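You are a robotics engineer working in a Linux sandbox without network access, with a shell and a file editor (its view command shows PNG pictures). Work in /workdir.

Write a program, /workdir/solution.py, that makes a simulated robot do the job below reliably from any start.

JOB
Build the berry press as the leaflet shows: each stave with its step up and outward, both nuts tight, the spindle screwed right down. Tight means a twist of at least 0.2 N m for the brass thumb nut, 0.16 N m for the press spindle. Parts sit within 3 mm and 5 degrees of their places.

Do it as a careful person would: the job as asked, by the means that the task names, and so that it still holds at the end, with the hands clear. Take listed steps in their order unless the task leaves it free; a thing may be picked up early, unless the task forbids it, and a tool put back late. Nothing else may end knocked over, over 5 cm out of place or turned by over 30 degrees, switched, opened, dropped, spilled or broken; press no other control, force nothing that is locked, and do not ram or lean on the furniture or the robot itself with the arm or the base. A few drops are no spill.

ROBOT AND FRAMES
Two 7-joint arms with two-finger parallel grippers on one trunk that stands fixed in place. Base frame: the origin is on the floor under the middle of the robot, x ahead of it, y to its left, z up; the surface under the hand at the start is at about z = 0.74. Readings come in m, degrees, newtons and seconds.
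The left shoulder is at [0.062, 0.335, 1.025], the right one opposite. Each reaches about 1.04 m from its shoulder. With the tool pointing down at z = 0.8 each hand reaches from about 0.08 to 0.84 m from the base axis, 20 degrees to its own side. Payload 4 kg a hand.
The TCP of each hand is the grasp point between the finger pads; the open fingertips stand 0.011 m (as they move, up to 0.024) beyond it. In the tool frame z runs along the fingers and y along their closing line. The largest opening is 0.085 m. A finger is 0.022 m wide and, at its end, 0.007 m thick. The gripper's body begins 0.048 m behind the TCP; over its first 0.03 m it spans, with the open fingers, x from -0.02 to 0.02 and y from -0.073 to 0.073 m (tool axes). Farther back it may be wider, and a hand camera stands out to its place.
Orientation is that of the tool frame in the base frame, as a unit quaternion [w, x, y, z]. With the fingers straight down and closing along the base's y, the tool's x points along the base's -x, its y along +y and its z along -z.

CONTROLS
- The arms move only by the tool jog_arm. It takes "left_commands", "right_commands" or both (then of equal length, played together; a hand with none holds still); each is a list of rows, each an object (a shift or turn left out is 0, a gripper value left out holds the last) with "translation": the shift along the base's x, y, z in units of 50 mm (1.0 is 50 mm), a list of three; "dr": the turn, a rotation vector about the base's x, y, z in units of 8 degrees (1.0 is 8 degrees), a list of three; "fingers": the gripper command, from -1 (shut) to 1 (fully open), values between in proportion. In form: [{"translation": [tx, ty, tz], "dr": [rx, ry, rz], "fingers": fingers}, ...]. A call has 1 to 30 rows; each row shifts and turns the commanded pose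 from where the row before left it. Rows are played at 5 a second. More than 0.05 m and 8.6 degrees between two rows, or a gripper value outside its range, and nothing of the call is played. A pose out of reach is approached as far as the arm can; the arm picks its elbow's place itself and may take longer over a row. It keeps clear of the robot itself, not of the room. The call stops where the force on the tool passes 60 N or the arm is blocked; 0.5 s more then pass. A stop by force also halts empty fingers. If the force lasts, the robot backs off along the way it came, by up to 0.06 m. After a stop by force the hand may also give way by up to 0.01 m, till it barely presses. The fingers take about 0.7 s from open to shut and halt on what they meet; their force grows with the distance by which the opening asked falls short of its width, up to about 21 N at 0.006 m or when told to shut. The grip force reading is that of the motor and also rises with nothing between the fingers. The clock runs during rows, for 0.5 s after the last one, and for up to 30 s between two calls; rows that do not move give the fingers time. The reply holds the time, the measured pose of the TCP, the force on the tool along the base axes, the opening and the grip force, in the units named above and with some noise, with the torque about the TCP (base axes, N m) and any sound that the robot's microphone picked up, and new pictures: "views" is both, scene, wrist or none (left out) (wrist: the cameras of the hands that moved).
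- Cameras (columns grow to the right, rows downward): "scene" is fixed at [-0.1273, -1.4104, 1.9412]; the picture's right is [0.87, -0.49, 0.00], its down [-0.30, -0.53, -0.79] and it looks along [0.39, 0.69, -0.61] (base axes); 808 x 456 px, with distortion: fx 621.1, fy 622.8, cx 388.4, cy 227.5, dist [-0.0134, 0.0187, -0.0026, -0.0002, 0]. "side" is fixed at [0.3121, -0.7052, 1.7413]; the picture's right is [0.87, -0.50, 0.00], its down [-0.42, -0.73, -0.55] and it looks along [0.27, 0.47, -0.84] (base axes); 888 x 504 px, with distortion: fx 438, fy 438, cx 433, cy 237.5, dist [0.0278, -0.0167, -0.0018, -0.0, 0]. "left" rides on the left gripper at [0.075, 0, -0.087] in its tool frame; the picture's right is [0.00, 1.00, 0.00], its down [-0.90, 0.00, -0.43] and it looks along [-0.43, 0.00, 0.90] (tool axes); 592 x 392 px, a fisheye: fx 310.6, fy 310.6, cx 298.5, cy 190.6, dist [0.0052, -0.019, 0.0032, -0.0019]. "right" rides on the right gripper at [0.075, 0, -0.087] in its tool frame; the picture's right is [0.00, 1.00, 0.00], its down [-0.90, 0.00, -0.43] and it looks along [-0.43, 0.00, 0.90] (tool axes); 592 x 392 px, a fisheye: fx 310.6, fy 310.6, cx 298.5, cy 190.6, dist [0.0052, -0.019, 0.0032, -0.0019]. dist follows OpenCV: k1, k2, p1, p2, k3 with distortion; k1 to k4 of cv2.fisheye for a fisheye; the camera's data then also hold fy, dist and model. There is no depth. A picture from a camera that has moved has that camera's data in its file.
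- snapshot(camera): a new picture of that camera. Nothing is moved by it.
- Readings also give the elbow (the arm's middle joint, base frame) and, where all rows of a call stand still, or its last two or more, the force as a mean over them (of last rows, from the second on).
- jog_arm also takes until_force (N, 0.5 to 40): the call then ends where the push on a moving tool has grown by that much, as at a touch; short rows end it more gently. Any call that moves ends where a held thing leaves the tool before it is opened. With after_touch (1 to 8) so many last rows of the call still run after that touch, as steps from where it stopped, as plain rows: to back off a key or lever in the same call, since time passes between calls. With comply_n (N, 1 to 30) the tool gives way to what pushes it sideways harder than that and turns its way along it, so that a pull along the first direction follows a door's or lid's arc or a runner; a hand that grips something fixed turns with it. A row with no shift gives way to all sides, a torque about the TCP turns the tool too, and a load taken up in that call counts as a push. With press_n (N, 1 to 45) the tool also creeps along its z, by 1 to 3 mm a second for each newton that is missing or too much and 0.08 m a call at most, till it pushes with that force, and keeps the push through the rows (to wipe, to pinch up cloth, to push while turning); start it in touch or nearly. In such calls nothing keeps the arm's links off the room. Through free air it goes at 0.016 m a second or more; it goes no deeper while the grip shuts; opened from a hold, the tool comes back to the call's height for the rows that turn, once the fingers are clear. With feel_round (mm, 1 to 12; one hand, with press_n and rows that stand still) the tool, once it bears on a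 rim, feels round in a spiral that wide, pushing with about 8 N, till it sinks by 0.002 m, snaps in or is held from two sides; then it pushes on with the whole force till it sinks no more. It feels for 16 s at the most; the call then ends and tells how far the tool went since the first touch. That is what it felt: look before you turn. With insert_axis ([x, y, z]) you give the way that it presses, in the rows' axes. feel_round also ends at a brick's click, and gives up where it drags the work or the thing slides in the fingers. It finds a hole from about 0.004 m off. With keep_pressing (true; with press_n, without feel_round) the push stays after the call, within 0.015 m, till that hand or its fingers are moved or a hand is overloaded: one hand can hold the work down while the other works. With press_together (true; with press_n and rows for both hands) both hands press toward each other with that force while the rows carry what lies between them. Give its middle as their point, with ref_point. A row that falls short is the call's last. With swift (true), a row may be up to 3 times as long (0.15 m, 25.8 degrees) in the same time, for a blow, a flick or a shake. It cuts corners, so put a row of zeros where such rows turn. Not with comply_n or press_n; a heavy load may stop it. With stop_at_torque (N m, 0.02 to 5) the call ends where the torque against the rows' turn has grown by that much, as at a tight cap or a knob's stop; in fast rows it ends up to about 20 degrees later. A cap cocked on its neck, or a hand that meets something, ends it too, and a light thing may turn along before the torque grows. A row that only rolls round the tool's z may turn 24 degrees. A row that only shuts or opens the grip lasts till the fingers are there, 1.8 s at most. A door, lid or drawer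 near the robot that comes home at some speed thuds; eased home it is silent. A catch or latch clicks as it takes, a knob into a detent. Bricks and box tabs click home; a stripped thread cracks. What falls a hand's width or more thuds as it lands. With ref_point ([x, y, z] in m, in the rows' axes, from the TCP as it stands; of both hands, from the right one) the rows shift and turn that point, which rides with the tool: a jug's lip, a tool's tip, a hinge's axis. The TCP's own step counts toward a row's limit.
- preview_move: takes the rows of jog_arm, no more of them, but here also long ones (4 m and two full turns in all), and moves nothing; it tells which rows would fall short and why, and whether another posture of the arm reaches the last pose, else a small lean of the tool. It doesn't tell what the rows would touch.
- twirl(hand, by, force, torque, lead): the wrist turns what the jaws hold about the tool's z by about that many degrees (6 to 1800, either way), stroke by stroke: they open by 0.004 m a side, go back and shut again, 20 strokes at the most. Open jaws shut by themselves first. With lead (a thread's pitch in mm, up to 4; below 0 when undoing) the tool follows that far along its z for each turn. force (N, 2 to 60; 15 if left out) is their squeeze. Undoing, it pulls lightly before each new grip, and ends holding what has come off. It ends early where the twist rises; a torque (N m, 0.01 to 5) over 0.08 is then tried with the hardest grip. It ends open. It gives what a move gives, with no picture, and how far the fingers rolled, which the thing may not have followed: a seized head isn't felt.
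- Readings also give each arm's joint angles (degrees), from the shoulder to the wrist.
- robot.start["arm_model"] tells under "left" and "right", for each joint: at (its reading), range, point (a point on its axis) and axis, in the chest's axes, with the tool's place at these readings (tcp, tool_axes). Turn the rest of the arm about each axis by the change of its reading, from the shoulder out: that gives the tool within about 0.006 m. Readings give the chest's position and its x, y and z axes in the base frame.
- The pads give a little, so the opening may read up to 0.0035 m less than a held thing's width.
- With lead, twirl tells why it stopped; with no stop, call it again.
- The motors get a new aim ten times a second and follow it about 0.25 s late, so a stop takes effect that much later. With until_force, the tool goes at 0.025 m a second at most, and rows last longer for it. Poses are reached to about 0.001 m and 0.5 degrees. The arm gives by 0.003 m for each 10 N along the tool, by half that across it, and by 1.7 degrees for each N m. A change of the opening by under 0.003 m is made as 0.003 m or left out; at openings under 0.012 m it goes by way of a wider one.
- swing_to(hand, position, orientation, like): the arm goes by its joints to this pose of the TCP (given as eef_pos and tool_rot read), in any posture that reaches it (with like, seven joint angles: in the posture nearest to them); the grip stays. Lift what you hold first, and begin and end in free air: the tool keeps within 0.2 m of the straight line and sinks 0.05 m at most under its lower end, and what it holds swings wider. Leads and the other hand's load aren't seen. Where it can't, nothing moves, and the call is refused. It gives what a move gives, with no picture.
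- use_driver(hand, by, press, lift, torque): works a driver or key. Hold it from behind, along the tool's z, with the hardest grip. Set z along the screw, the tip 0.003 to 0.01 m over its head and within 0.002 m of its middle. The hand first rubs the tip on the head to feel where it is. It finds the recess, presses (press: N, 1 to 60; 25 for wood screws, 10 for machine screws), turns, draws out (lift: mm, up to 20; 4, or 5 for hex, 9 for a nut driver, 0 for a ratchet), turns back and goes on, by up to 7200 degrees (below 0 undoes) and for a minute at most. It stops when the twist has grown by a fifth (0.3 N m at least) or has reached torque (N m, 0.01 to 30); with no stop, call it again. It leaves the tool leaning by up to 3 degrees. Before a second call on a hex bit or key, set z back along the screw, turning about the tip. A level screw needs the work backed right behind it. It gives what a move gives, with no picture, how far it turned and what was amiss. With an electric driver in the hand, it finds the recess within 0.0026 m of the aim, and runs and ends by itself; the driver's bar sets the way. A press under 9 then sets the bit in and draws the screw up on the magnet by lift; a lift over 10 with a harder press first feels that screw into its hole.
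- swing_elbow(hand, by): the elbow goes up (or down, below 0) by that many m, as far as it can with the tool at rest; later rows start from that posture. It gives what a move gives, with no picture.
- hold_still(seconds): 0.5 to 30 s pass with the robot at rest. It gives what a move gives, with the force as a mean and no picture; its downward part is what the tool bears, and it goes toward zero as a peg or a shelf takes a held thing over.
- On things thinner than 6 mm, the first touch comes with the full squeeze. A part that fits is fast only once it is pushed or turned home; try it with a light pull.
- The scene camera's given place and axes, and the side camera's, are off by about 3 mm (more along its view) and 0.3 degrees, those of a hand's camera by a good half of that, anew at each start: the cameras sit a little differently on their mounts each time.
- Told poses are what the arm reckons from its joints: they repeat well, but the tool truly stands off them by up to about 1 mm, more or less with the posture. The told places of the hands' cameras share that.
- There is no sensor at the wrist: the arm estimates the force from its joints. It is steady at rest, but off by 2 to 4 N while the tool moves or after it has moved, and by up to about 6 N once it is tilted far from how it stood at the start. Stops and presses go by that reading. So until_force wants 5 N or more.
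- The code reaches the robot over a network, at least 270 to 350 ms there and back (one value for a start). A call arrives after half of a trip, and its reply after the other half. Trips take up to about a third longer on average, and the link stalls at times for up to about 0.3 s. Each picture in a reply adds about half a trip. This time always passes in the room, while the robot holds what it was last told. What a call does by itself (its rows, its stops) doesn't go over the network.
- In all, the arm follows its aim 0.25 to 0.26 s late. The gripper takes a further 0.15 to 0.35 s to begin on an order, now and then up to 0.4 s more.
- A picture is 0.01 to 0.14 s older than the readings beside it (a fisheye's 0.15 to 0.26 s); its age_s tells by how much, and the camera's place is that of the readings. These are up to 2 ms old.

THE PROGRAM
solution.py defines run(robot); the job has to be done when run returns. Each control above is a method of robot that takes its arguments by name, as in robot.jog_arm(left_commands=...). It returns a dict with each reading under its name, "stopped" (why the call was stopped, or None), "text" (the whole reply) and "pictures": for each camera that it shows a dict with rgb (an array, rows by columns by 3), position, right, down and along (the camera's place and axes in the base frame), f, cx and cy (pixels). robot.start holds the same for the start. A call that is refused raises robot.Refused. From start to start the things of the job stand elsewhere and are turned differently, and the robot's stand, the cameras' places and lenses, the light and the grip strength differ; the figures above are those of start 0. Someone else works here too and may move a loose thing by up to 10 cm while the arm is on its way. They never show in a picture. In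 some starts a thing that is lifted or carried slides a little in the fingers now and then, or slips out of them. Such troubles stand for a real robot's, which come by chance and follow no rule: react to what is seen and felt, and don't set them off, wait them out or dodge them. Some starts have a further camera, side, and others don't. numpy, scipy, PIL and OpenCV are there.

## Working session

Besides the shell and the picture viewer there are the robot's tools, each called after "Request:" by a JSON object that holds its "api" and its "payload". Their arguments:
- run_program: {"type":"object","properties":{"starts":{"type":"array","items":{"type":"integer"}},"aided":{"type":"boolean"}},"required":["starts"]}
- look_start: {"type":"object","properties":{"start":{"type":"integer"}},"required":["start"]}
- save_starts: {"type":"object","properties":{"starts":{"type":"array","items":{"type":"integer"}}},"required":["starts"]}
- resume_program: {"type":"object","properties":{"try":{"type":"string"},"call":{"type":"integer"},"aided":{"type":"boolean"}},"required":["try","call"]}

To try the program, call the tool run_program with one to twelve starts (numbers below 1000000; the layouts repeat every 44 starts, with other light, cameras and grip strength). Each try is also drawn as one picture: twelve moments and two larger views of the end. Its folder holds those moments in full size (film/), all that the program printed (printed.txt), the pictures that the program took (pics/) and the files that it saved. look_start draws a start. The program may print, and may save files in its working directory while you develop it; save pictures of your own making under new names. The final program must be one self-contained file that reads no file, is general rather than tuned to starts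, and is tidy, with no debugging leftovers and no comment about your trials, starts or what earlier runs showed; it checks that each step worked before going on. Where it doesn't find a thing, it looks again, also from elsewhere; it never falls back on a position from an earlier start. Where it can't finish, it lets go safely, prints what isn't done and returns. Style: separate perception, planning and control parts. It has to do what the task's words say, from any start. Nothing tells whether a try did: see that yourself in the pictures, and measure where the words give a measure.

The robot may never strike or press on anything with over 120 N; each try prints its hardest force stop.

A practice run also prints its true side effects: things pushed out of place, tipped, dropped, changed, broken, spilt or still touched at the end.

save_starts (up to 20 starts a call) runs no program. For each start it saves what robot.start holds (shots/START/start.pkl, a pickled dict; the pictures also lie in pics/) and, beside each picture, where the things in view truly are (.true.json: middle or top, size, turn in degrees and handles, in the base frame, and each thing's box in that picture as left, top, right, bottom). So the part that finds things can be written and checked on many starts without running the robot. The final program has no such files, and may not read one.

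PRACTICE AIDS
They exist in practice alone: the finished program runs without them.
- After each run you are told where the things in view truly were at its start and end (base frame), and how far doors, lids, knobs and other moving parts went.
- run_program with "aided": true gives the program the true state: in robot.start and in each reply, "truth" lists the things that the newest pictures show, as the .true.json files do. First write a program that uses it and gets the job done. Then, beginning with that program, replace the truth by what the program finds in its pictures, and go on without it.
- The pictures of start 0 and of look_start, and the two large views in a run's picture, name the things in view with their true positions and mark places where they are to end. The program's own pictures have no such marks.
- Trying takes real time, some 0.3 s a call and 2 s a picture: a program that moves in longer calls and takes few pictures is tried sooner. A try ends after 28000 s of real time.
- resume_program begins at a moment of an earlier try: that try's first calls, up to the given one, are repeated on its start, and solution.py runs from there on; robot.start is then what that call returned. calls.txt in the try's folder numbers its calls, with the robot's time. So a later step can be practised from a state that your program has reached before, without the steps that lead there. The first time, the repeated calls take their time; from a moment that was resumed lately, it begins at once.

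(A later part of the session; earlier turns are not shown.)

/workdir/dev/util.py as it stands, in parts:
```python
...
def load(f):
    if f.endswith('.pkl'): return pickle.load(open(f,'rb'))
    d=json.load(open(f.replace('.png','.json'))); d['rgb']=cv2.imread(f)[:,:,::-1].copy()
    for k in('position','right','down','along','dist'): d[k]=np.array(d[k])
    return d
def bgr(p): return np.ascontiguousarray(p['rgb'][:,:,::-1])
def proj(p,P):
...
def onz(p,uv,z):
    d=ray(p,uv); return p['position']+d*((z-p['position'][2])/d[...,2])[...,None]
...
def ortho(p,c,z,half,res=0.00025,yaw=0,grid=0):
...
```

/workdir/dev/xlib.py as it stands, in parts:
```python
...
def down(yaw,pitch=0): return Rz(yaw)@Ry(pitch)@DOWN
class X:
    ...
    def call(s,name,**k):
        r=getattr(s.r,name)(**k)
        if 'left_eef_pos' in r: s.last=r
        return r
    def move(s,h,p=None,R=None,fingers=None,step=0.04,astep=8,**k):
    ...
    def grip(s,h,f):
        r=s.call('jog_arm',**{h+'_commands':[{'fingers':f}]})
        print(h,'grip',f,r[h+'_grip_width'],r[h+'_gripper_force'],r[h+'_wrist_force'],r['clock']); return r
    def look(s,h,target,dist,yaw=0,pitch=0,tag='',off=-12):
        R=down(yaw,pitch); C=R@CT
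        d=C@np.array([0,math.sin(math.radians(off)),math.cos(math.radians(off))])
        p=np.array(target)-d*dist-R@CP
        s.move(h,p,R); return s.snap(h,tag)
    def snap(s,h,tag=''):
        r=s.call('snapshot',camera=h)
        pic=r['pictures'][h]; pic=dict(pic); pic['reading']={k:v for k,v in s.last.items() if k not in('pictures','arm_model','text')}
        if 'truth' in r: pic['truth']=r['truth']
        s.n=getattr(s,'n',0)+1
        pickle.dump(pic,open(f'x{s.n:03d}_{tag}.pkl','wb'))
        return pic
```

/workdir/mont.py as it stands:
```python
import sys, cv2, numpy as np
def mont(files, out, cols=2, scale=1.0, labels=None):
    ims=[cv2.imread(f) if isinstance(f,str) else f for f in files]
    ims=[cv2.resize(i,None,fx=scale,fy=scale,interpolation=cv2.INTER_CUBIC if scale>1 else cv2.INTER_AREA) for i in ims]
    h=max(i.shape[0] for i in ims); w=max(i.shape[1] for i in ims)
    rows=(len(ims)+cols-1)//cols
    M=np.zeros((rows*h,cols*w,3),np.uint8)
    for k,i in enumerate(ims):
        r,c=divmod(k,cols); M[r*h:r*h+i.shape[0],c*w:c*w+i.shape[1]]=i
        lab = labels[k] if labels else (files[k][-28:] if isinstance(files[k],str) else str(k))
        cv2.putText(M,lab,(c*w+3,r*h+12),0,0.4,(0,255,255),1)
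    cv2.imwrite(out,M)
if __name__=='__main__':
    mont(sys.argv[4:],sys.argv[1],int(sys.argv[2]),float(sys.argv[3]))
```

View /workdir/v/a.png

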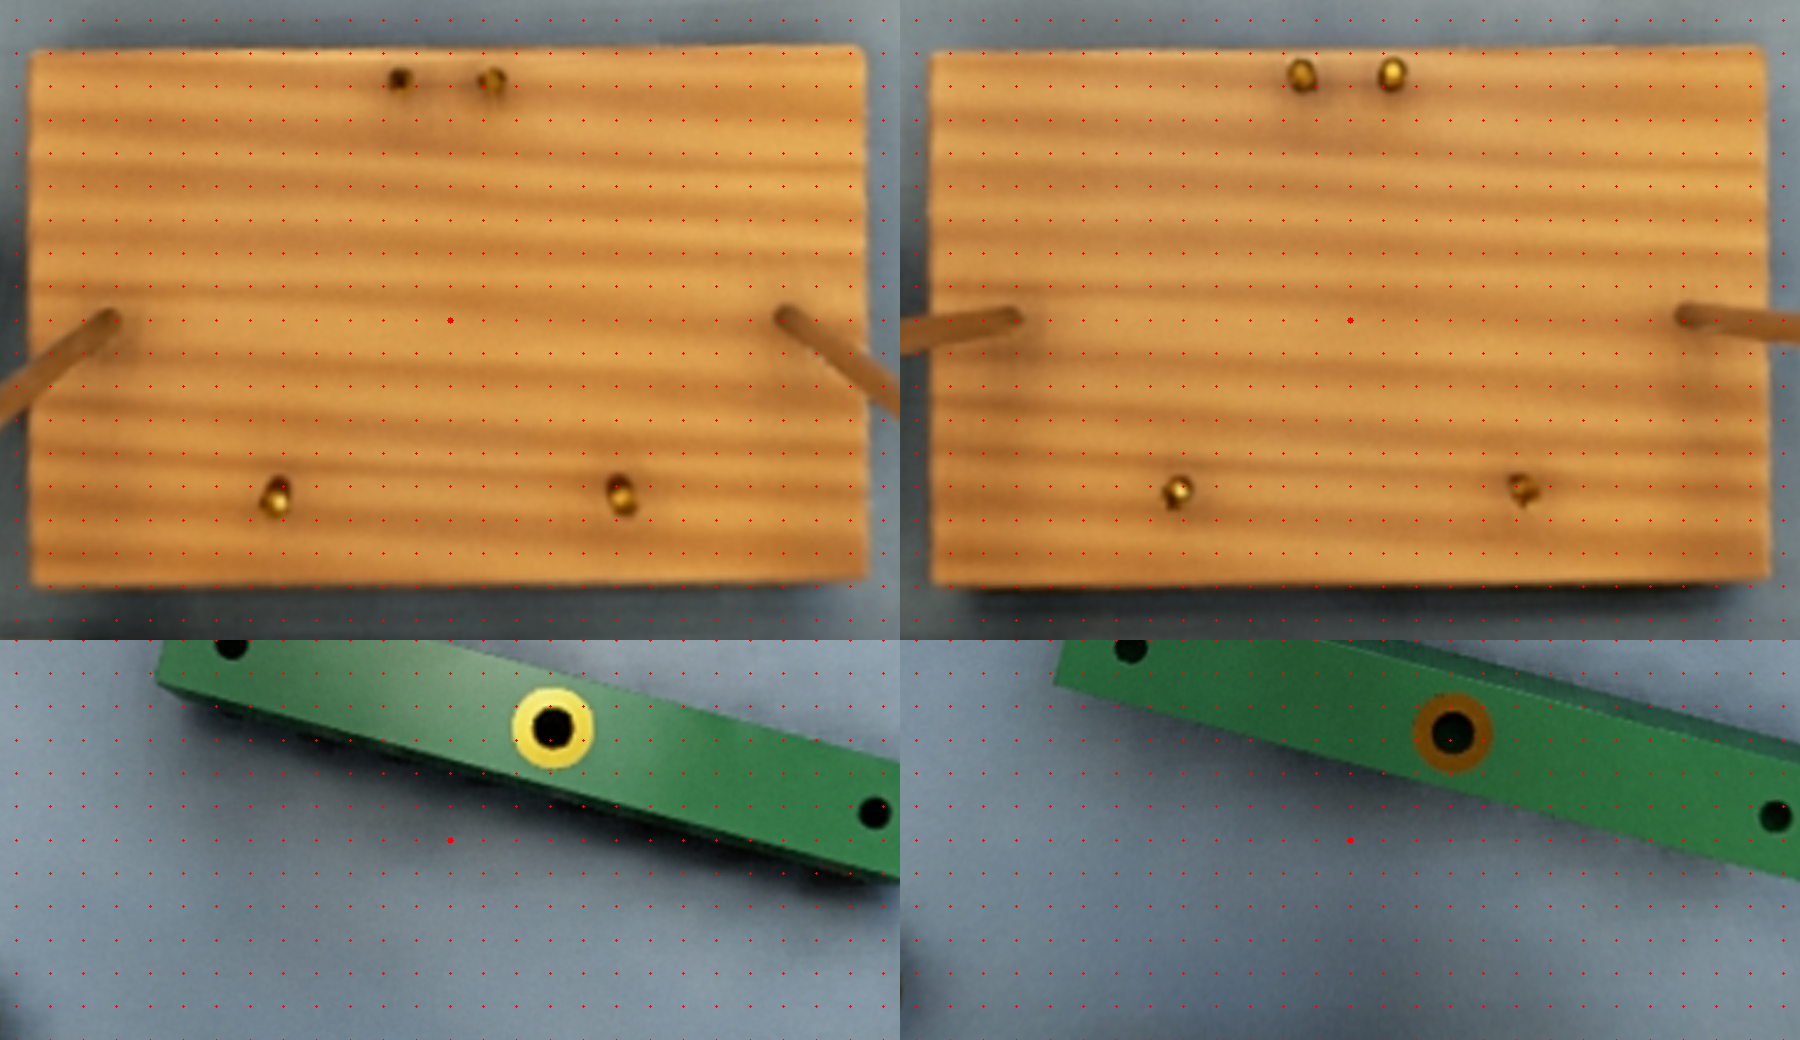

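```bash
cd /workdir; python3 - <<'E'
import sys; sys.path.insert(0,'/workdir/dev')
from util import *
p=load('runs/005_start5/x019_small.pkl')
for n,uv,z in [('nut',(1748,1046),.752),('nut',(1698,1086),.752),('block',(1540,1031),.78),('sphead',(1580,937),.75),('sptip',(1658,930),.745)]:
    print(n,onz(p,[(uv[0]-1302)/1.1,(uv[1]-862)/1.1],z).round(4))
E
python3 - <<'E'
s=open('/workdir/dev/xlib.py').read()
s=s.replace("""        r=s.call('snapshot',camera=h)
""","""        r=s.call('jog_arm',**{h+'_commands':[{}]*2},views='wrist')
""")
open('/workdir/dev/xlib.py','w').write(s)
E
cat > dev/e2.py <<'E'
def run(robot):
    x=X(robot)
    # settling
    r=x.call('jog_arm',right_commands=[{'translation':[0,0,0.8]}]*2); print(r['right_eef_pos'],r['clock'])
    for i in range(3):
        r=x.call('jog_arm',right_commands=[{}]); print(r['right_eef_pos'],r['clock'])
    for i in range(3):
        r=x.call('jog_arm',right_commands=[{'translation':[0.8,0,0]}]*2); print(r['right_eef_pos'],r['clock'])
        r=x.call('jog_arm',right_commands=[{'translation':[-0.8,0,0]}]*2); print(r['right_eef_pos'],r['clock'])
    r=x.call('hold_still',seconds=1); print(r['right_eef_pos'],r['clock'])
    print(robot.preview_move(right_commands=[{'translation':[10,0,0]}]))
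    x.move('left',[0.45,0.35,1.08],down(0))
    x.move('right',[0.4,-0.25,1.0],down(0))
    nut=np.array([0.432,-0.145,0.748]); blk=np.array([0.425,-0.315,0.77]); sp=np.array([0.345,-0.26,0.747])
    x.look('right',nut,0.14,0,10,'nut',off=-5)
    x.look('right',nut,0.14,0,-25,'nut',off=-5)
    x.move('right',[0.38,-0.25,0.9],down(0))
    x.look('right',sp,0.16,0,10,'sp',off=-5)
    x.look('right',sp,0.16,90,0,'sp',off=-5)
    x.move('right',[0.38,-0.25,0.9],down(0))
    x.look('right',blk,0.15,0,15,'blk',off=-5)
    x.look('right',blk,0.17,0,-20,'blk',off=-5)
    x.move('right',[0.45,-0.3,1.0],down(0))
    st=np.array([0.546,-0.311,0.82])
    x.move('right',[0.5,-0.4,1.0],down(84))
    x.look('right',st,0.16,84,-20,'stave',off=0)
    x.look('right',st,0.16,84,-45,'stave',off=0)
    x.move('right',[0.5,-0.4,1.0],down(84))
    x.move('right',[0.4,-0.3,1.0],down(0))
    x.look('right',[0.555,-0.228,0.82],0.17,-6,-40,'stave',off=0)
    x.move('right',[0.45,-0.1,1.05],down(0))
    x.look('right',[0.572,-0.067,0.92],0.13,0,-30,'rod',off=-10)
    x.move('right',[0.45,-0.1,1.05],down(0))
    # the gripper as the other hand sees it
    x.move('right',[0.5,-0.1,1.05],down(0))
    x.move('left',[0.45,0.3,1.05],down(-90))
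    x.look('left',[0.48,-0.1,1.13],0.3,-90,-64,'grip',off=-12)
    x.grip('right',-0.7); x.move('right',None,down(90)); x.snap('left','grip')
    x.move('right',None,down(-90)); x.snap('left','grip')
    x.snap('right','closed')
E
cat dev/xlib.py dev/e2.py > solution.py
```

```text
nut [ 0.4379 -0.1415  0.752 ]
nut [ 0.4748 -0.1875  0.752 ]
block [ 0.4228 -0.3217  0.78  ]
sphead [ 0.3413 -0.2929  0.75  ]
sptip [ 0.3344 -0.224   0.745 ]
```

```bash
cd /workdir; sed -i 's/nut=np.array(\[0.432,-0.145,0.748\]); blk=np.array(\[0.425,-0.315,0.77\]); sp=np.array(\[0.345,-0.26,0.747\])/nut=np.array([0.438,-0.1415,0.748]); blk=np.array([0.423,-0.322,0.77]); sp=np.array([0.338,-0.265,0.747])/' dev/e2.py; cat dev/xlib.py dev/e2.py > solution.py
```

```text
(no output)
```

Request:
{"api": "run_program", "payload": {"starts": [5], "aided": true}}

```text
start 5: the program ran to its end; ended at 95 s after 52 calls; force stops 0; side effects: none; picture: runs/006_start5/film.png
truly, at the start (base frame, m): press base middle [0.576, 0.033, 0.836], turned -92.0 degrees; juice pan middle [0.543, 0.297, 0.755], turned -95.0 degrees; basket stave middle [0.564, -0.144, 0.792], turned -96.0 degrees; basket stave middle [0.559, -0.186, 0.792], turned -96.0 degrees; basket stave middle [0.555, -0.228, 0.792], turned -96.0 degrees; basket stave middle [0.55, -0.269, 0.792], turned -96.0 degrees; basket stave middle [0.546, -0.311, 0.792], turned -96.0 degrees; basket stave middle [0.616, -0.15, 0.792], turned -96.0 degrees; basket stave middle [0.611, -0.192, 0.792], turned -96.0 degrees; basket stave middle [0.607, -0.233, 0.792], turned -96.0 degrees; basket stave middle [0.602, -0.275, 0.792], turned -96.0 degrees; basket stave middle [0.597, -0.317, 0.792], turned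 -96.0 degrees; green hoop middle [0.598, 0.473, 0.748], turned 63.0 degrees; press stamp middle [0.378, 0.372, 0.788], turned -66.0 degrees; press post middle [0.424, 0.212, 0.802], turned -5.0 degrees; press post middle [0.414, 0.455, 0.802], turned 87.0 degrees
truly, at the end (base frame, m): press base middle [0.576, 0.033, 0.836], turned -92.0 degrees; juice pan middle [0.543, 0.297, 0.755], turned -95.0 degrees; basket stave middle [0.564, -0.144, 0.792], turned -96.0 degrees; basket stave middle [0.559, -0.186, 0.792], turned -96.0 degrees; basket stave middle [0.555, -0.228, 0.792], turned -96.0 degrees; basket stave middle [0.55, -0.269, 0.792], turned -96.0 degrees; basket stave middle [0.546, -0.311, 0.792], turned -96.0 degrees; basket stave middle [0.616, -0.15, 0.792], turned -96.0 degrees; basket stave middle [0.611, -0.192, 0.792], turned -96.0 degrees; basket stave middle [0.607, -0.233, 0.792], turned -96.0 degrees; basket stave middle [0.602, -0.275, 0.792], turned -96.0 degrees; basket stave middle [0.597, -0.317, 0.792], turned -96.0 degrees; green hoop middle [0.598, 0.473, 0.748], turned 63.0 degrees; press stamp middle [0.378, 0.372, 0.788], turned -66.0 degrees; press post middle [0.424, 0.212, 0.802], turned -5.0 degrees; press post middle [0.414, 0.455, 0.802], turned 87.0 degrees
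.7
right err [ 0.4 -0.5 -1.2] [-0.2   0.33  0.36] q [-24.0, 42.9, -50.2, 118.8, 38.9, 48.9, 129.4] F [1.5, 0.0, 3.9] t 33.1
right err [-0.4 -0.3 -0.1] [ 0.08 -0.24 -0.16] q [-33.1, 62.3, -86.0, 132.3, 71.3, 68.9, 175.1] F [1.4, 1.0, 1.0] t 37.8
right err [1.2 0.6 0.2] [ 0.11 -0.11  0.23] q [-38.7, 41.0, -81.1, 118.5, 46.5, 63.2, 115.2] F [1.1, 1.0, 0.3] t 42.5
right err [-0.9 -0.3 -1.3] [-0.13  0.17 -0.1 ] q [-34.9, 61.0, -66.8, 96.9, 49.4, 76.7, 133.8] F [-1.6, 0.7, 2.0] t 44.3
right err [ 0.9 -0.3  0.6] [-0.04 -0.15  0.23] q [-46.3, 35.3, -66.4, 138.6, 87.7, 35.0, 90.8] F [-0.1, 3.7, -0.3] t 47.7
right err [-0.4  0.1  0. ] [-0.11  0.34 -0.11] q [-45.5, 39.6, -85.2, 97.3, 39.9, 81.6, 134.3] F [1.5, -1.1, 0.7] t 51.2
right err [-16.4  34.2   0. ] [  0.25   0.07 -28.56] q [-41.8, 72.2, -119.7, 91.7, 68.7, 117.4, 175.4] F [0.1, -0.5, 3.1] t 53.7
right err [-60.1 -39.6 121.1] [-18.58   6.52 -27.98] q [-41.9, 72.4, -119.7, 92.5, 69.1, 116.8, 175.5] F [1.3, -1.5, 2.2] t 54.8
right err [-57.9 -14.9 128.2] [-40.87  14.89 -26.25] q [-41.8, 74.3, -121.6, 93.3, 70.0, 117.3, 175.1] F [0.1, -1.0, 2.9] t 57.3
right err [-16.1  37.2  -6.9] [  1.86  -0.51 -27.18] q [-41.9, 74.4, -121.7, 93.4, 70.0, 117.4, 175.6] F [0.1, -0.2, 1.7] t 59.7
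right err [-0.1  0.4 -0.3] [-0.23 -0.11 -0.34] q [-48.7, 50.9, -105.8, 105.8, 48.6, 92.0, 116.2] F [2.3, 0.8, 1.7] t 62.2
right err [ 1.   1.4 -0.2] [0.07 0.44 0.16] q [-21.4, 52.1, -73.9, 132.9, 108.7, 71.7, 56.1] F [1.0, 2.9, -0.4] t 64.4
right err [-0.7 -0.1 -0.1] [ 0.23 -0.46  0.23] q [-10.8, 48.2, -92.1, 80.2, 49.1, 97.8, 107.1] F [2.4, 1.0, 1.2] t 68.2
right err [-0.5  0.2  0.3] [-0.05  0.34 -0.25] q [-5.6, 51.5, -79.3, 92.4, 81.3, 76.5, 94.0] F [0.6, 1.3, 1.2] t 70.3
right err [ 0.7 -0.4  0.1] [ 0.11 -0.34  0.23] q [-10.7, 48.5, -92.3, 79.7, 49.4, 98.3, 107.1] F [2.5, -0.5, 0.3] t 73.5
right err [-0.3  0.4 -0.7] [-0.23  0.57 -0.11] q [-7.0, 51.4, -88.3, 69.6, 52.3, 101.7, 113.9] F [-0.8, -0.4, 0.7] t 74.7
left err [-0.2 14.8  8.2] [-0.16 -0.   27.33] q [-37.9, 63.5, -121.2, 90.1, 59.7, 117.4, 175.5] F [-0.4, 1.1, -1.3] t 77.5
left err [ -5.3  33.7 -23.9] [9.34 2.48 3.81] q [-7.8, 84.3, -172.2, 86.7, 83.0, 117.5, 175.5] F [-1.3, 0.1, 1.7] t 80.0
right grip -0.7 0.0127 0.1 [0.3, -1.0, 0.1] 83.2
right err [-0.8 -0.1 -0.2] [  0.24  -0.41 -17.82] q [-3.9, 65.1, -112.6, 71.2, 71.5, 117.5, 175.2] F [2.0, 0.4, 0.6] t 86.1
right err [-0.5  0.4  0.1] [ 0.08 -0.41  0.16] q [-4.6, 38.9, -65.2, 71.2, 35.0, 89.7, 35.6] F [0.9, 1.5, 1.3] t 92.5
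```

```bash
cd /workdir; head -14 runs/006_start5/printed.txt | cut -c1-500; python3 - <<'E'
import sys; sys.path.insert(0,'/workdir/dev')
from util import *
fs=sorted(glob.glob('runs/006_start5/x*.pkl')); P=[load(f) for f in fs]
mont([bgr(p) for p in P],'v/a.png',4,0.82,[f[-14:] for f in fs])
E
```

```text
[0.4944, -0.226, 1.0773] 1.2
[0.4942, -0.2256, 1.0773] 2.2
[0.4941, -0.2256, 1.0773] 3.3
[0.4941, -0.2256, 1.0773] 4.4
[0.5742, -0.2255, 1.0771] 5.7
[0.4947, -0.2252, 1.0775] 7.7
[0.5741, -0.2259, 1.0783] 9.7
[0.4949, -0.2254, 1.0777] 11.7
[0.5742, -0.2247, 1.0773] 12.9
[0.4948, -0.2252, 1.0769] 14.2
[0.4948, -0.2253, 1.077] 16.0
{'stopped': None, 'text': 'right hand would fall short: row 1 (row 1: joint 4, 6 at its end (1 is at the shoulder); short by 0.301 m and 0.0 degrees; no clear posture reaches the last pose from here)', 'right hand would fall short': 'row 1 (row 1: joint 4, 6 at its end (1 is at the shoulder); short by 0.301 m and 0.0 degrees; no clear posture reaches the last pose from here)', 'truth': [{'name': 'press base', 'centre': [0.576, 0.033, 0.836], 'size': [0.25, 0.16, 0.192], 'yaw': -92.0, 'tilt': 0, 
left err [ 0.1 -0.2  0.5] [-0.23 -0.11 -0.11] q [-29.3, 13.5, -33.5, 87.1, 7.3, 81.5, 175.5] F [-0.5, 0.2, -0.5] t 18.1
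right err [-0.2 -0.3  0.1] [ 0.   -0.11  0.  ] q [-38.2, 19.6, -66.5, 104.6, 19.4, 68.4, 145.6] F [1.5, 2.5, 0.9] t 19.7
```

View /workdir/v/a.png

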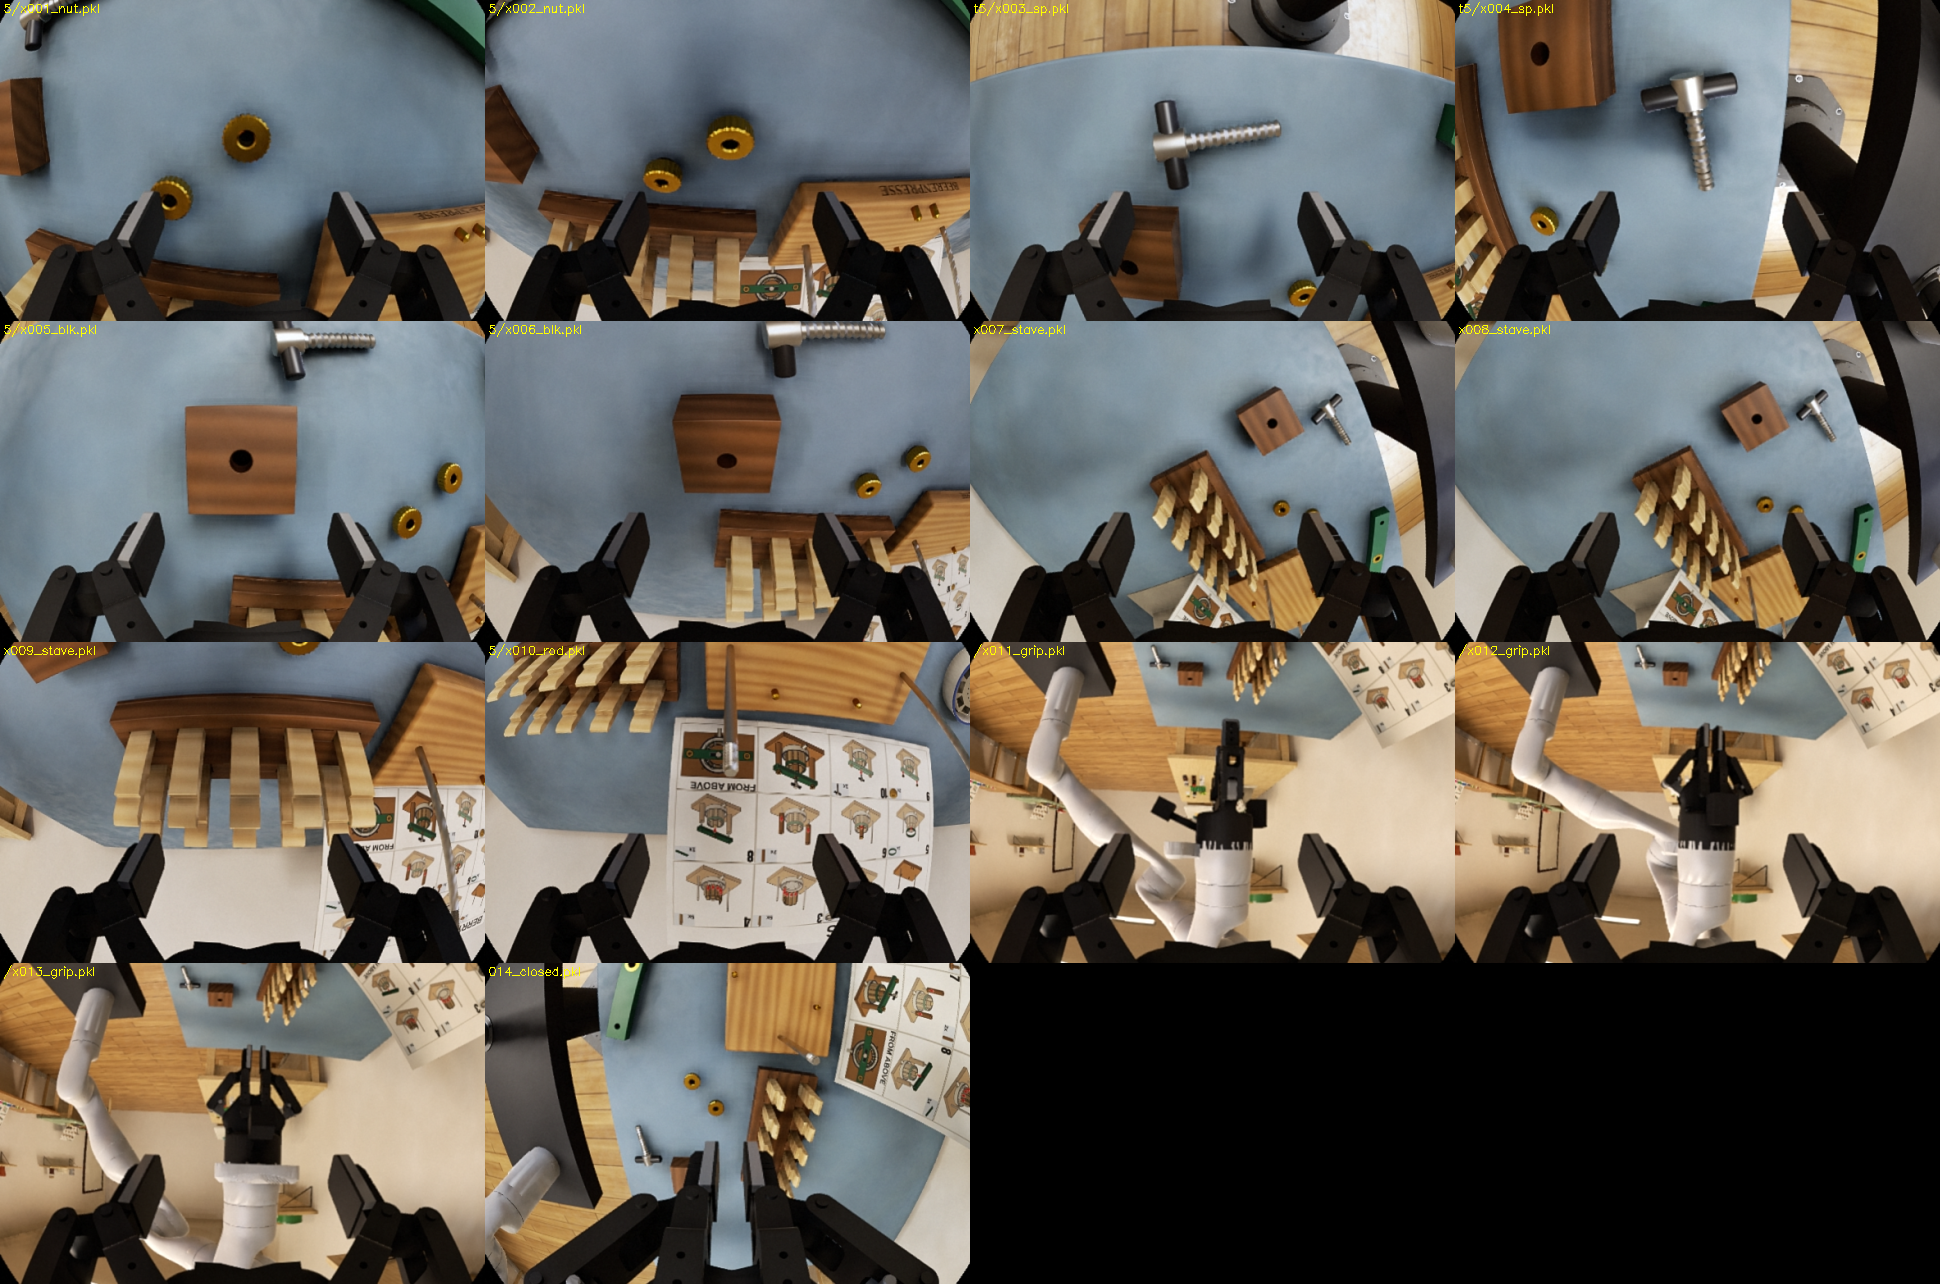

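```bash
cd /workdir; cat >> dev/util.py <<'E'
def plane(p,c,ex,ey,hx,hy,res=0.00025,grid=0.01):
    c,ex,ey=[np.array(a,float) for a in (c,ex,ey)]
    nx,ny=int(round(2*hx/res)),int(round(2*hy/res)); U,V=np.meshgrid((np.arange(nx)-(nx-1)/2)*res,(np.arange(ny)-(ny-1)/2)*res)
    uv=proj(p,c+U[...,None]*ex+V[...,None]*ey).astype(np.float32)
    im=cv2.remap(bgr(p),uv[...,0],uv[...,1],cv2.INTER_CUBIC)
    if grid:
        for g in np.arange(-int(hx/grid),int(hx/grid)+1)*grid:
            for h in np.arange(-int(hy/grid),int(hy/grid)+1)*grid:
                cv2.circle(im,(int(round(g/res+(nx-1)/2)),int(round(h/res+(ny-1)/2))),1 if (g or h) else 3,(0,0,255),-1)
    return im
def gamma(im,g=0.6): return (255*(im/255.)**g).astype(np.uint8)
E
python3 - <<'E'
import sys; sys.path.insert(0,'/workdir/dev')
from util import *
fs=sorted(glob.glob('runs/006_start5/x*.pkl')); P=[load(f) for f in fs]
A=[gamma(plane(P[i],np.array(P[i]['reading']['right_eef_pos'])+[0,0,0.08],[1,0,0],[0,0,-1],0.11,0.12,0.0004)) for i in(10,11,12)]
B=[ortho(P[0],[0.438,-0.1415],0.754,0.025,0.00012,0,0.005),ortho(P[1],[0.438,-0.1415],0.754,0.025,0.00012,0,0.005),ortho(P[4],[0.423,-0.322],0.776,0.04,0.000192,0,0.005),ortho(P[5],[0.423,-0.322],0.776,0.04,0.000192,0,0.005)]
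a=np.hstack(A); b=np.hstack(B); w=min(a.shape[1],b.shape[1])
C=np.hstack([ortho(P[i],[0.338,-0.26],0.748,0.05,0.00018,6,0.005) for i in (2,3,4)])
cv2.imwrite('v/a.png',np.vstack([a[:,:w],b[:,:w],C[50:-50,:w]]))
E
```

```text
(no output)
```

View /workdir/v/a.png

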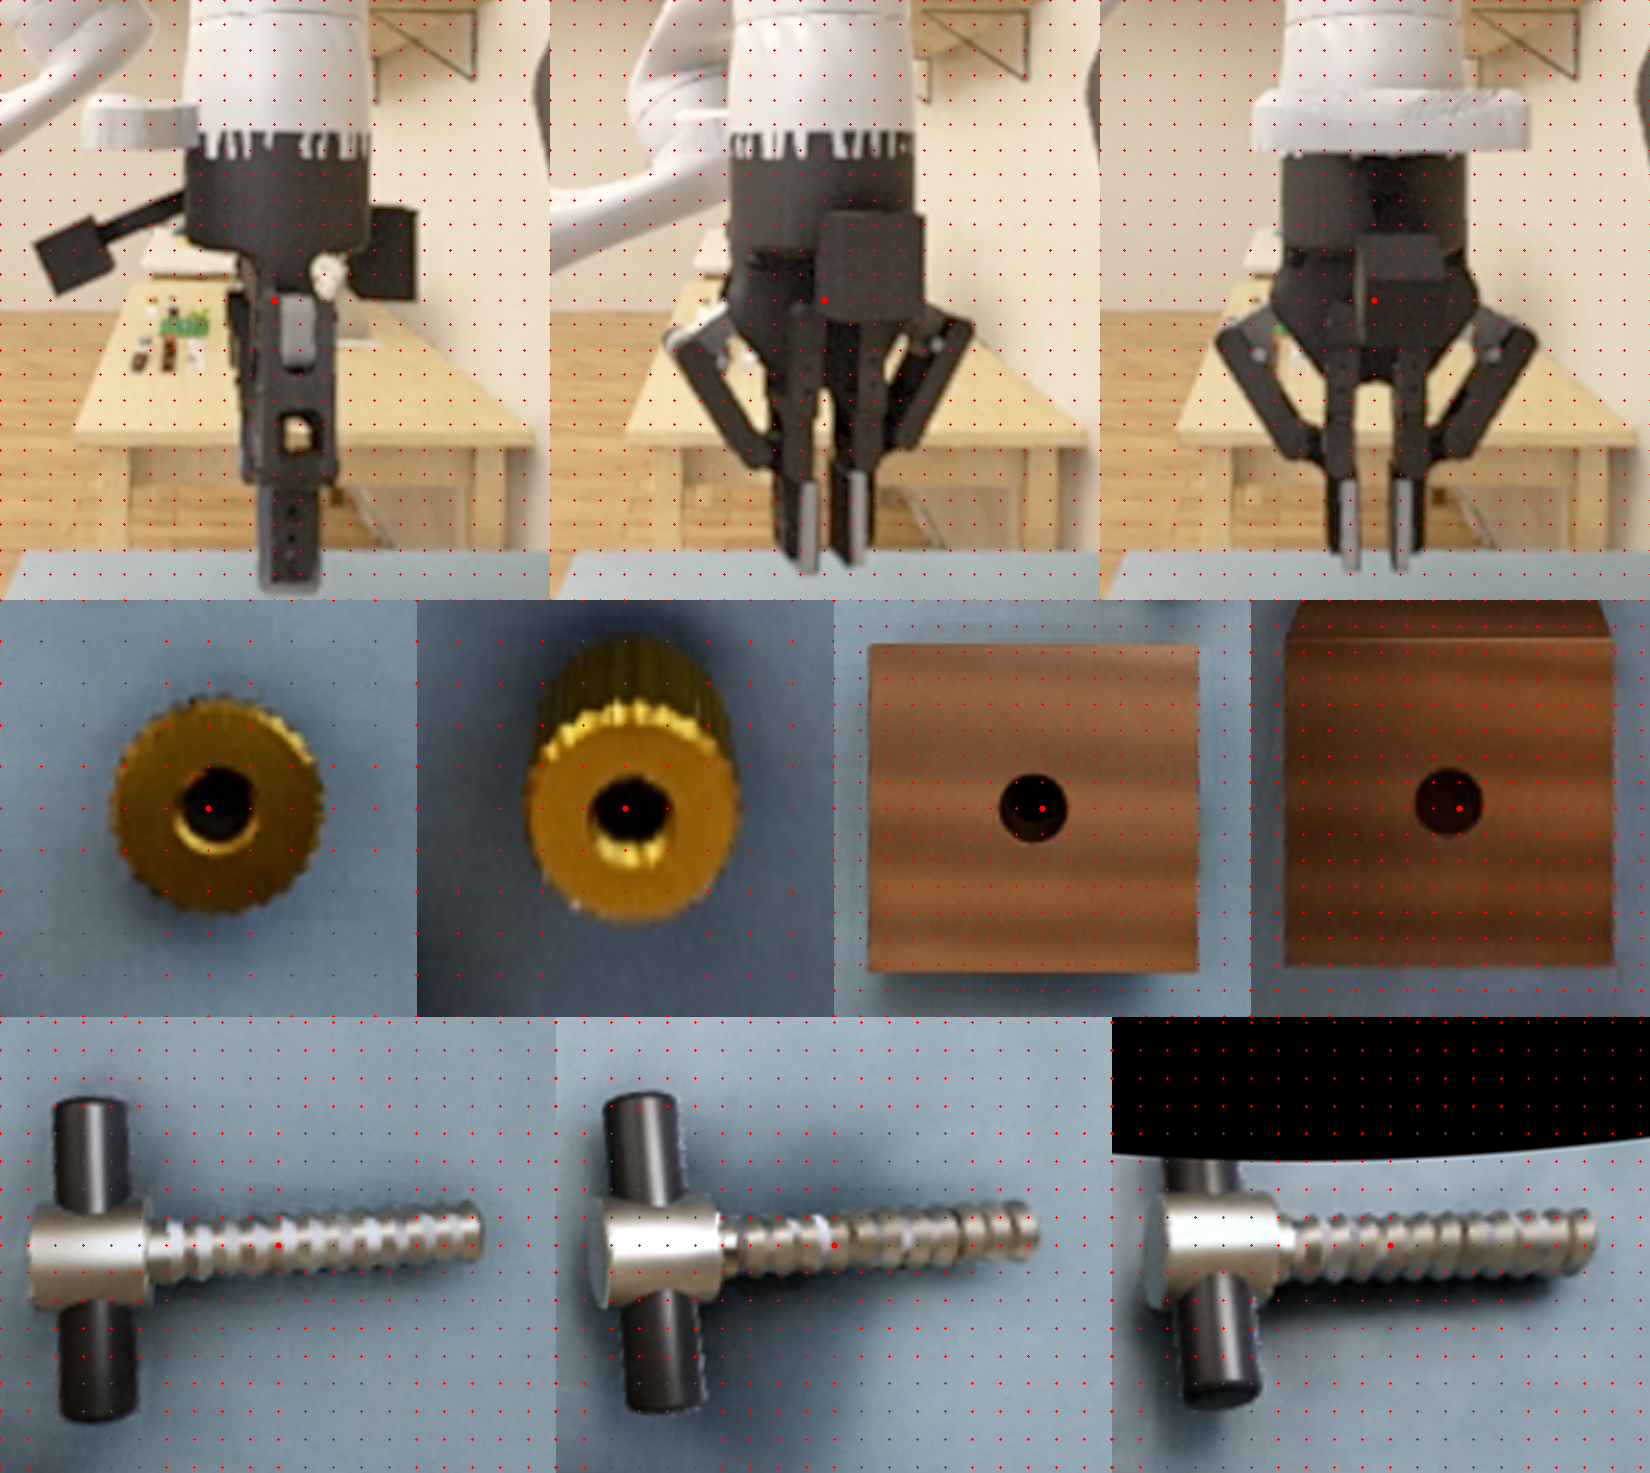

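```bash
cd /workdir
cat > dev/kin0.py <<'E'
import numpy as np, pickle, json
from scipy.spatial.transform import Rotation as Rot
from scipy.optimize import least_squares
def rot(a,t):
    K=np.array([[0,-a[2],a[1]],[a[2],0,-a[0]],[-a[1],a[0],0]]); return np.eye(3)+np.sin(t)*K+(1-np.cos(t))*K@K
class Kin:
    def __init__(s,st,h):
        m=st['arm_model'][h]; s.at=np.radians(m['at']); s.rng=np.radians(m['range']); c=np.array(st['chest position'])
        s.pt=np.array(m['point'])+c; s.ax=np.array(m['axis']); s.ax/=np.linalg.norm(s.ax,axis=1)[:,None]; s.tcp=np.array(m['tcp'])+c; s.R=np.array(m['tool_axes']).T
    def fk(s,q):
        R=np.eye(3); t=np.zeros(3); P=[];A=[]
        for i in range(7):
            P.append(R@s.pt[i]+t); A.append(R@s.ax[i]); Ri=rot(s.ax[i],q[i]-s.at[i]); t=t+R@(s.pt[i]-Ri@s.pt[i]); R=R@Ri
        return R@s.tcp+t,R@s.R,np.array(P),np.array(A)
if __name__=='__main__':
    for S in (0,5,7):
      st=pickle.load(open(f'shots/{S}/start.pkl','rb'))
      for h in('left','right'):
        k=Kin(st,h); p,R,P,A=k.fk(np.zeros(7)); print(h,np.round(p,4),np.round(R,2).tolist(),np.round(P,4).tolist(),np.round(A,2).tolist()) if S<6 else 0
    for z in (0.76,0.8,0.85,0.9,0.95,1.0,1.05,1.1):
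        best=0
        for r in np.arange(0.5,0.8,0.005):
            f=lambda q: np.r_[k.fk(q)[0]-[0.06+r,-0.33,z],0.3*k.fk(q)[1][:2,2]]
            s=least_squares(f,np.radians([0,45,0,60,0,75,0]),bounds=(k.rng[:,0],k.rng[:,1]))
            if s.cost<1e-8 and k.fk(s.x)[1][2,2]<0: best=r;q=s.x
        print(z,round(best,3),np.degrees(q).round())
    for S in range(32):
        T=json.load(open(f'shots/{S}/pics/000_scene.true.json'))['things']
        dl=lambda c:np.hypot(c[0]-.06,c[1]-.33); dr=lambda c:np.hypot(c[0]-.06,c[1]+.33)
        b=T[0]; c=np.array(b['centre'][:2]); e=0.1*np.array([np.cos(np.radians(b['yaw'])),np.sin(np.radians(b['yaw']))])
        print(S,'base L%.2f R%.2f rods L%.2f %.2f R%.2f %.2f'%(dl(c),dr(c),dl(c+e),dl(c-e),dr(c+e),dr(c-e)),'stave %.3f'%max(dr(t['centre']) for t in T if 'stave' in t['name']),' '.join('%s %.2f'%(t['name'][6:],dl(t['centre'])) for t in T if 'stave' not in t['name'] and 'base' not in t['name']))
E
python3 dev/kin0.py
```

```text
left [0.0601 0.3287 2.0693] [[-1.0, 0.0, 0.0], [-0.0, -1.0, -0.0], [0.0, -0.0, 1.0]] [[0.06, 0.33, 0.8963], [0.06, 0.3353, 1.0247], [0.06, 0.3417, 1.235], [0.06, 0.3354, 1.4455], [0.0601, 0.329, 1.654], [0.0601, 0.3289, 1.7598], [0.0601, 0.3287, 1.9273]] [[0.0, 0.0, -1.0], [0.0, 1.0, 0.0], [0.0, -0.0, 1.0], [-0.0, 1.0, 0.0], [0.0, -0.0, 1.0], [-0.0, 1.0, -0.0], [0.0, -0.0, 1.0]]
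right [ 0.0599 -0.3287  2.0693] [[-1.0, -0.0, -0.0], [0.0, -1.0, 0.0], [-0.0, 0.0, 1.0]] [[0.06, -0.33, 0.8963], [0.06, -0.3354, 1.0247], [0.06, -0.3418, 1.2351], [0.0599, -0.3353, 1.4454], [0.0599, -0.329, 1.654], [0.06, -0.3288, 1.7598], [0.06, -0.3286, 1.9272]] [[0.0, 0.0, 1.0], [0.0, 1.0, 0.0], [0.0, 0.0, -1.0], [-0.0, 1.0, -0.0], [-0.0, -0.0, -1.0], [-0.0, 1.0, -0.0], [0.0, -0.0, -1.0]]
left [0.06   0.3286 2.0695] [[-1.0, -0.0, 0.0], [0.0, -1.0, -0.0], [0.0, -0.0, 1.0]] [[0.0601, 0.33, 0.8965], [0.0601, 0.3354, 1.0249], [0.0601, 0.3418, 1.2353], [0.0601, 0.3354, 1.4456], [0.06, 0.329, 1.6541], [0.0601, 0.3288, 1.76], [0.06, 0.3286, 1.9274]] [[0.0, 0.0, -1.0], [-0.0, 1.0, 0.0], [-0.0, -0.0, 1.0], [-0.0, 1.0, 0.0], [0.0, -0.0, 1.0], [0.0, 1.0, 0.0], [0.0, -0.0, 1.0]]
right [ 0.06   -0.3287  2.0695] [[-1.0, 0.0, 0.0], [-0.0, -1.0, -0.0], [0.0, -0.0, 1.0]] [[0.0601, -0.33, 0.8965], [0.0601, -0.3354, 1.0249], [0.0601, -0.3418, 1.2353], [0.0601, -0.3354, 1.4457], [0.0601, -0.329, 1.6542], [0.0601, -0.3288, 1.76], [0.0601, -0.3286, 1.9274]] [[0.0, 0.0, 1.0], [-0.0, 1.0, 0.0], [-0.0, 0.0, -1.0], [-0.0, 1.0, 0.0], [-0.0, 0.0, -1.0], [0.0, 1.0, 0.0], [-0.0, 0.0, -1.0]]
0.76 0.715 [   2.   75.   12.   27.  -12.   79. -144.]
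0.8 0.72 [  2.  75.  13.  20. -13.  86.  98.]
0.85 0.675 [  4.  61.  15.  42. -13.  78. -56.]
0.9 0.705 [   1.   69.   12.   16.  -11.   96. -170.]
0.95 0.665 [   4.   57.   17.   34.  -14.   91. -133.]
1.0 0.635 [  6.  50.  19.  39. -14.  93. 129.]
1.05 0.65 [  3.  57.  29.  13. -26. 111. 110.]
1.1 0.61 [  5.  48.  23.  23. -18. 110. -98.]
0 base L0.77 R0.67 rods L0.83 0.72 R0.65 0.71 stave 0.605 pan 0.58 hoop 0.83 stamp 0.47 post 0.55 post 0.40
1 base L0.63 R0.64 rods L0.68 0.58 R0.59 0.70 stave 0.557 pan 0.52 hoop 0.50 stamp 0.37 post 0.29 post 0.36
2 base L0.64 R0.65 rods L0.69 0.61 R0.60 0.71 stave 0.583 pan 0.60 hoop 0.65 stamp 0.39 post 0.42 post 0.56
3 base L0.72 R0.69 rods L0.78 0.67 R0.65 0.73 stave 0.715 pan 0.64 hoop 0.68 stamp 0.44 post 0.44 post 0.53
4 base L0.71 R0.54 rods L0.79 0.63 R0.63 0.45 stave 0.603 pan 0.58 hoop 0.47 stamp 0.41 post 0.32 post 0.34
5 base L0.60 R0.63 rods L0.65 0.56 R0.58 0.70 stave 0.584 pan 0.48 hoop 0.56 stamp 0.32 post 0.38 post 0.38
6 base L0.66 R0.61 rods L0.72 0.60 R0.58 0.66 stave 0.581 pan 0.58 hoop 0.37 stamp 0.33 post 0.41 post 0.54
7 base L0.76 R0.69 rods L0.81 0.72 R0.65 0.74 stave 0.762 pan 0.59 hoop 0.72 stamp 0.55 post 0.47 post 0.50
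8 base L0.68 R0.59 rods L0.74 0.63 R0.55 0.64 stave 0.602 pan 0.60 hoop 0.69 stamp 0.43 post 0.72 post 0.60
9 base L0.65 R0.63 rods L0.72 0.59 R0.60 0.68 stave 0.597 pan 0.57 hoop 0.63 stamp 0.35 post 0.38 post 0.43
10 base L0.71 R0.70 rods L0.78 0.65 R0.68 0.74 stave 0.622 pan 0.61 hoop 0.81 stamp 0.44 post 0.47 post 0.68
11 base L0.73 R0.66 rods L0.81 0.64 R0.75 0.57 stave 0.696 pan 0.61 hoop 0.81 stamp 0.45 post 0.53 post 0.50
12 base L0.66 R0.69 rods L0.69 0.63 R0.63 0.76 stave 0.671 pan 0.64 hoop 0.79 stamp 0.49 post 0.38 post 0.51
13 base L0.68 R0.65 rods L0.74 0.64 R0.61 0.71 stave 0.634 pan 0.52 hoop 0.66 stamp 0.38 post 0.44 post 0.47
14 base L0.63 R0.63 rods L0.67 0.59 R0.57 0.70 stave 0.616 pan 0.53 hoop 0.60 stamp 0.31 post 0.40 post 0.45
15 base L0.66 R0.66 rods L0.59 0.73 R0.57 0.76 stave 0.682 pan 0.64 hoop 0.72 stamp 0.47 post 0.41 post 0.46
16 base L0.63 R0.59 rods L0.57 0.70 R0.63 0.55 stave 0.607 pan 0.54 hoop 0.68 stamp 0.35 post 0.34 post 0.47
17 base L0.68 R0.58 rods L0.62 0.75 R0.63 0.55 stave 0.589 pan 0.60 hoop 0.65 stamp 0.40 post 0.61 post 0.41
18 base L0.66 R0.67 rods L0.73 0.60 R0.64 0.71 stave 0.629 pan 0.57 hoop 0.77 stamp 0.44 post 0.41 post 0.48
19 base L0.69 R0.67 rods L0.75 0.64 R0.63 0.72 stave 0.690 pan 0.62 hoop 0.53 stamp 0.38 post 0.46 post 0.42
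20 base L0.71 R0.66 rods L0.76 0.66 R0.62 0.71 stave 0.641 pan 0.66 hoop 0.51 stamp 0.51 post 0.80 post 0.40
21 base L0.69 R0.58 rods L0.75 0.63 R0.54 0.63 stave 0.578 pan 0.47 hoop 0.59 stamp 0.38 post 0.40 post 0.50
22 base L0.83 R0.69 rods L0.78 0.88 R0.73 0.66 stave 0.732 pan 0.64 hoop 0.74 stamp 0.50 post 0.62 post 0.51
23 base L0.56 R0.61 rods L0.61 0.52 R0.55 0.67 stave 0.524 pan 0.48 hoop 0.41 stamp 0.25 post 0.34 post 0.54
24 base L0.70 R0.53 rods L0.77 0.64 R0.63 0.43 stave 0.661 pan 0.60 hoop 0.66 stamp 0.47 post 0.43 post 0.33
25 base L0.75 R0.59 rods L0.82 0.68 R0.58 0.62 stave 0.662 pan 0.62 hoop 0.57 stamp 0.46 post 0.41 post 0.62
26 base L0.69 R0.68 rods L0.73 0.66 R0.62 0.74 stave 0.641 pan 0.58 hoop 0.78 stamp 0.42 post 0.43 post 0.49
27 base L0.78 R0.67 rods L0.73 0.85 R0.70 0.65 stave 0.705 pan 0.65 hoop 0.74 stamp 0.43 post 0.49 post 0.48
28 base L0.57 R0.63 rods L0.64 0.51 R0.59 0.68 stave 0.605 pan 0.50 hoop 0.48 stamp 0.30 post 0.59 post 0.38
29 base L0.69 R0.65 rods L0.73 0.67 R0.59 0.72 stave 0.645 pan 0.53 hoop 0.58 stamp 0.41 post 0.44 post 0.44
30 base L0.77 R0.66 rods L0.80 0.75 R0.60 0.72 stave 0.702 pan 0.64 hoop 0.41 stamp 0.61 post 0.47 post 0.43
31 base L0.60 R0.61 rods L0.66 0.55 R0.56 0.67 stave 0.564 pan 0.35 hoop 0.61 stamp 0.44 post 0.51 post 0.39
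```

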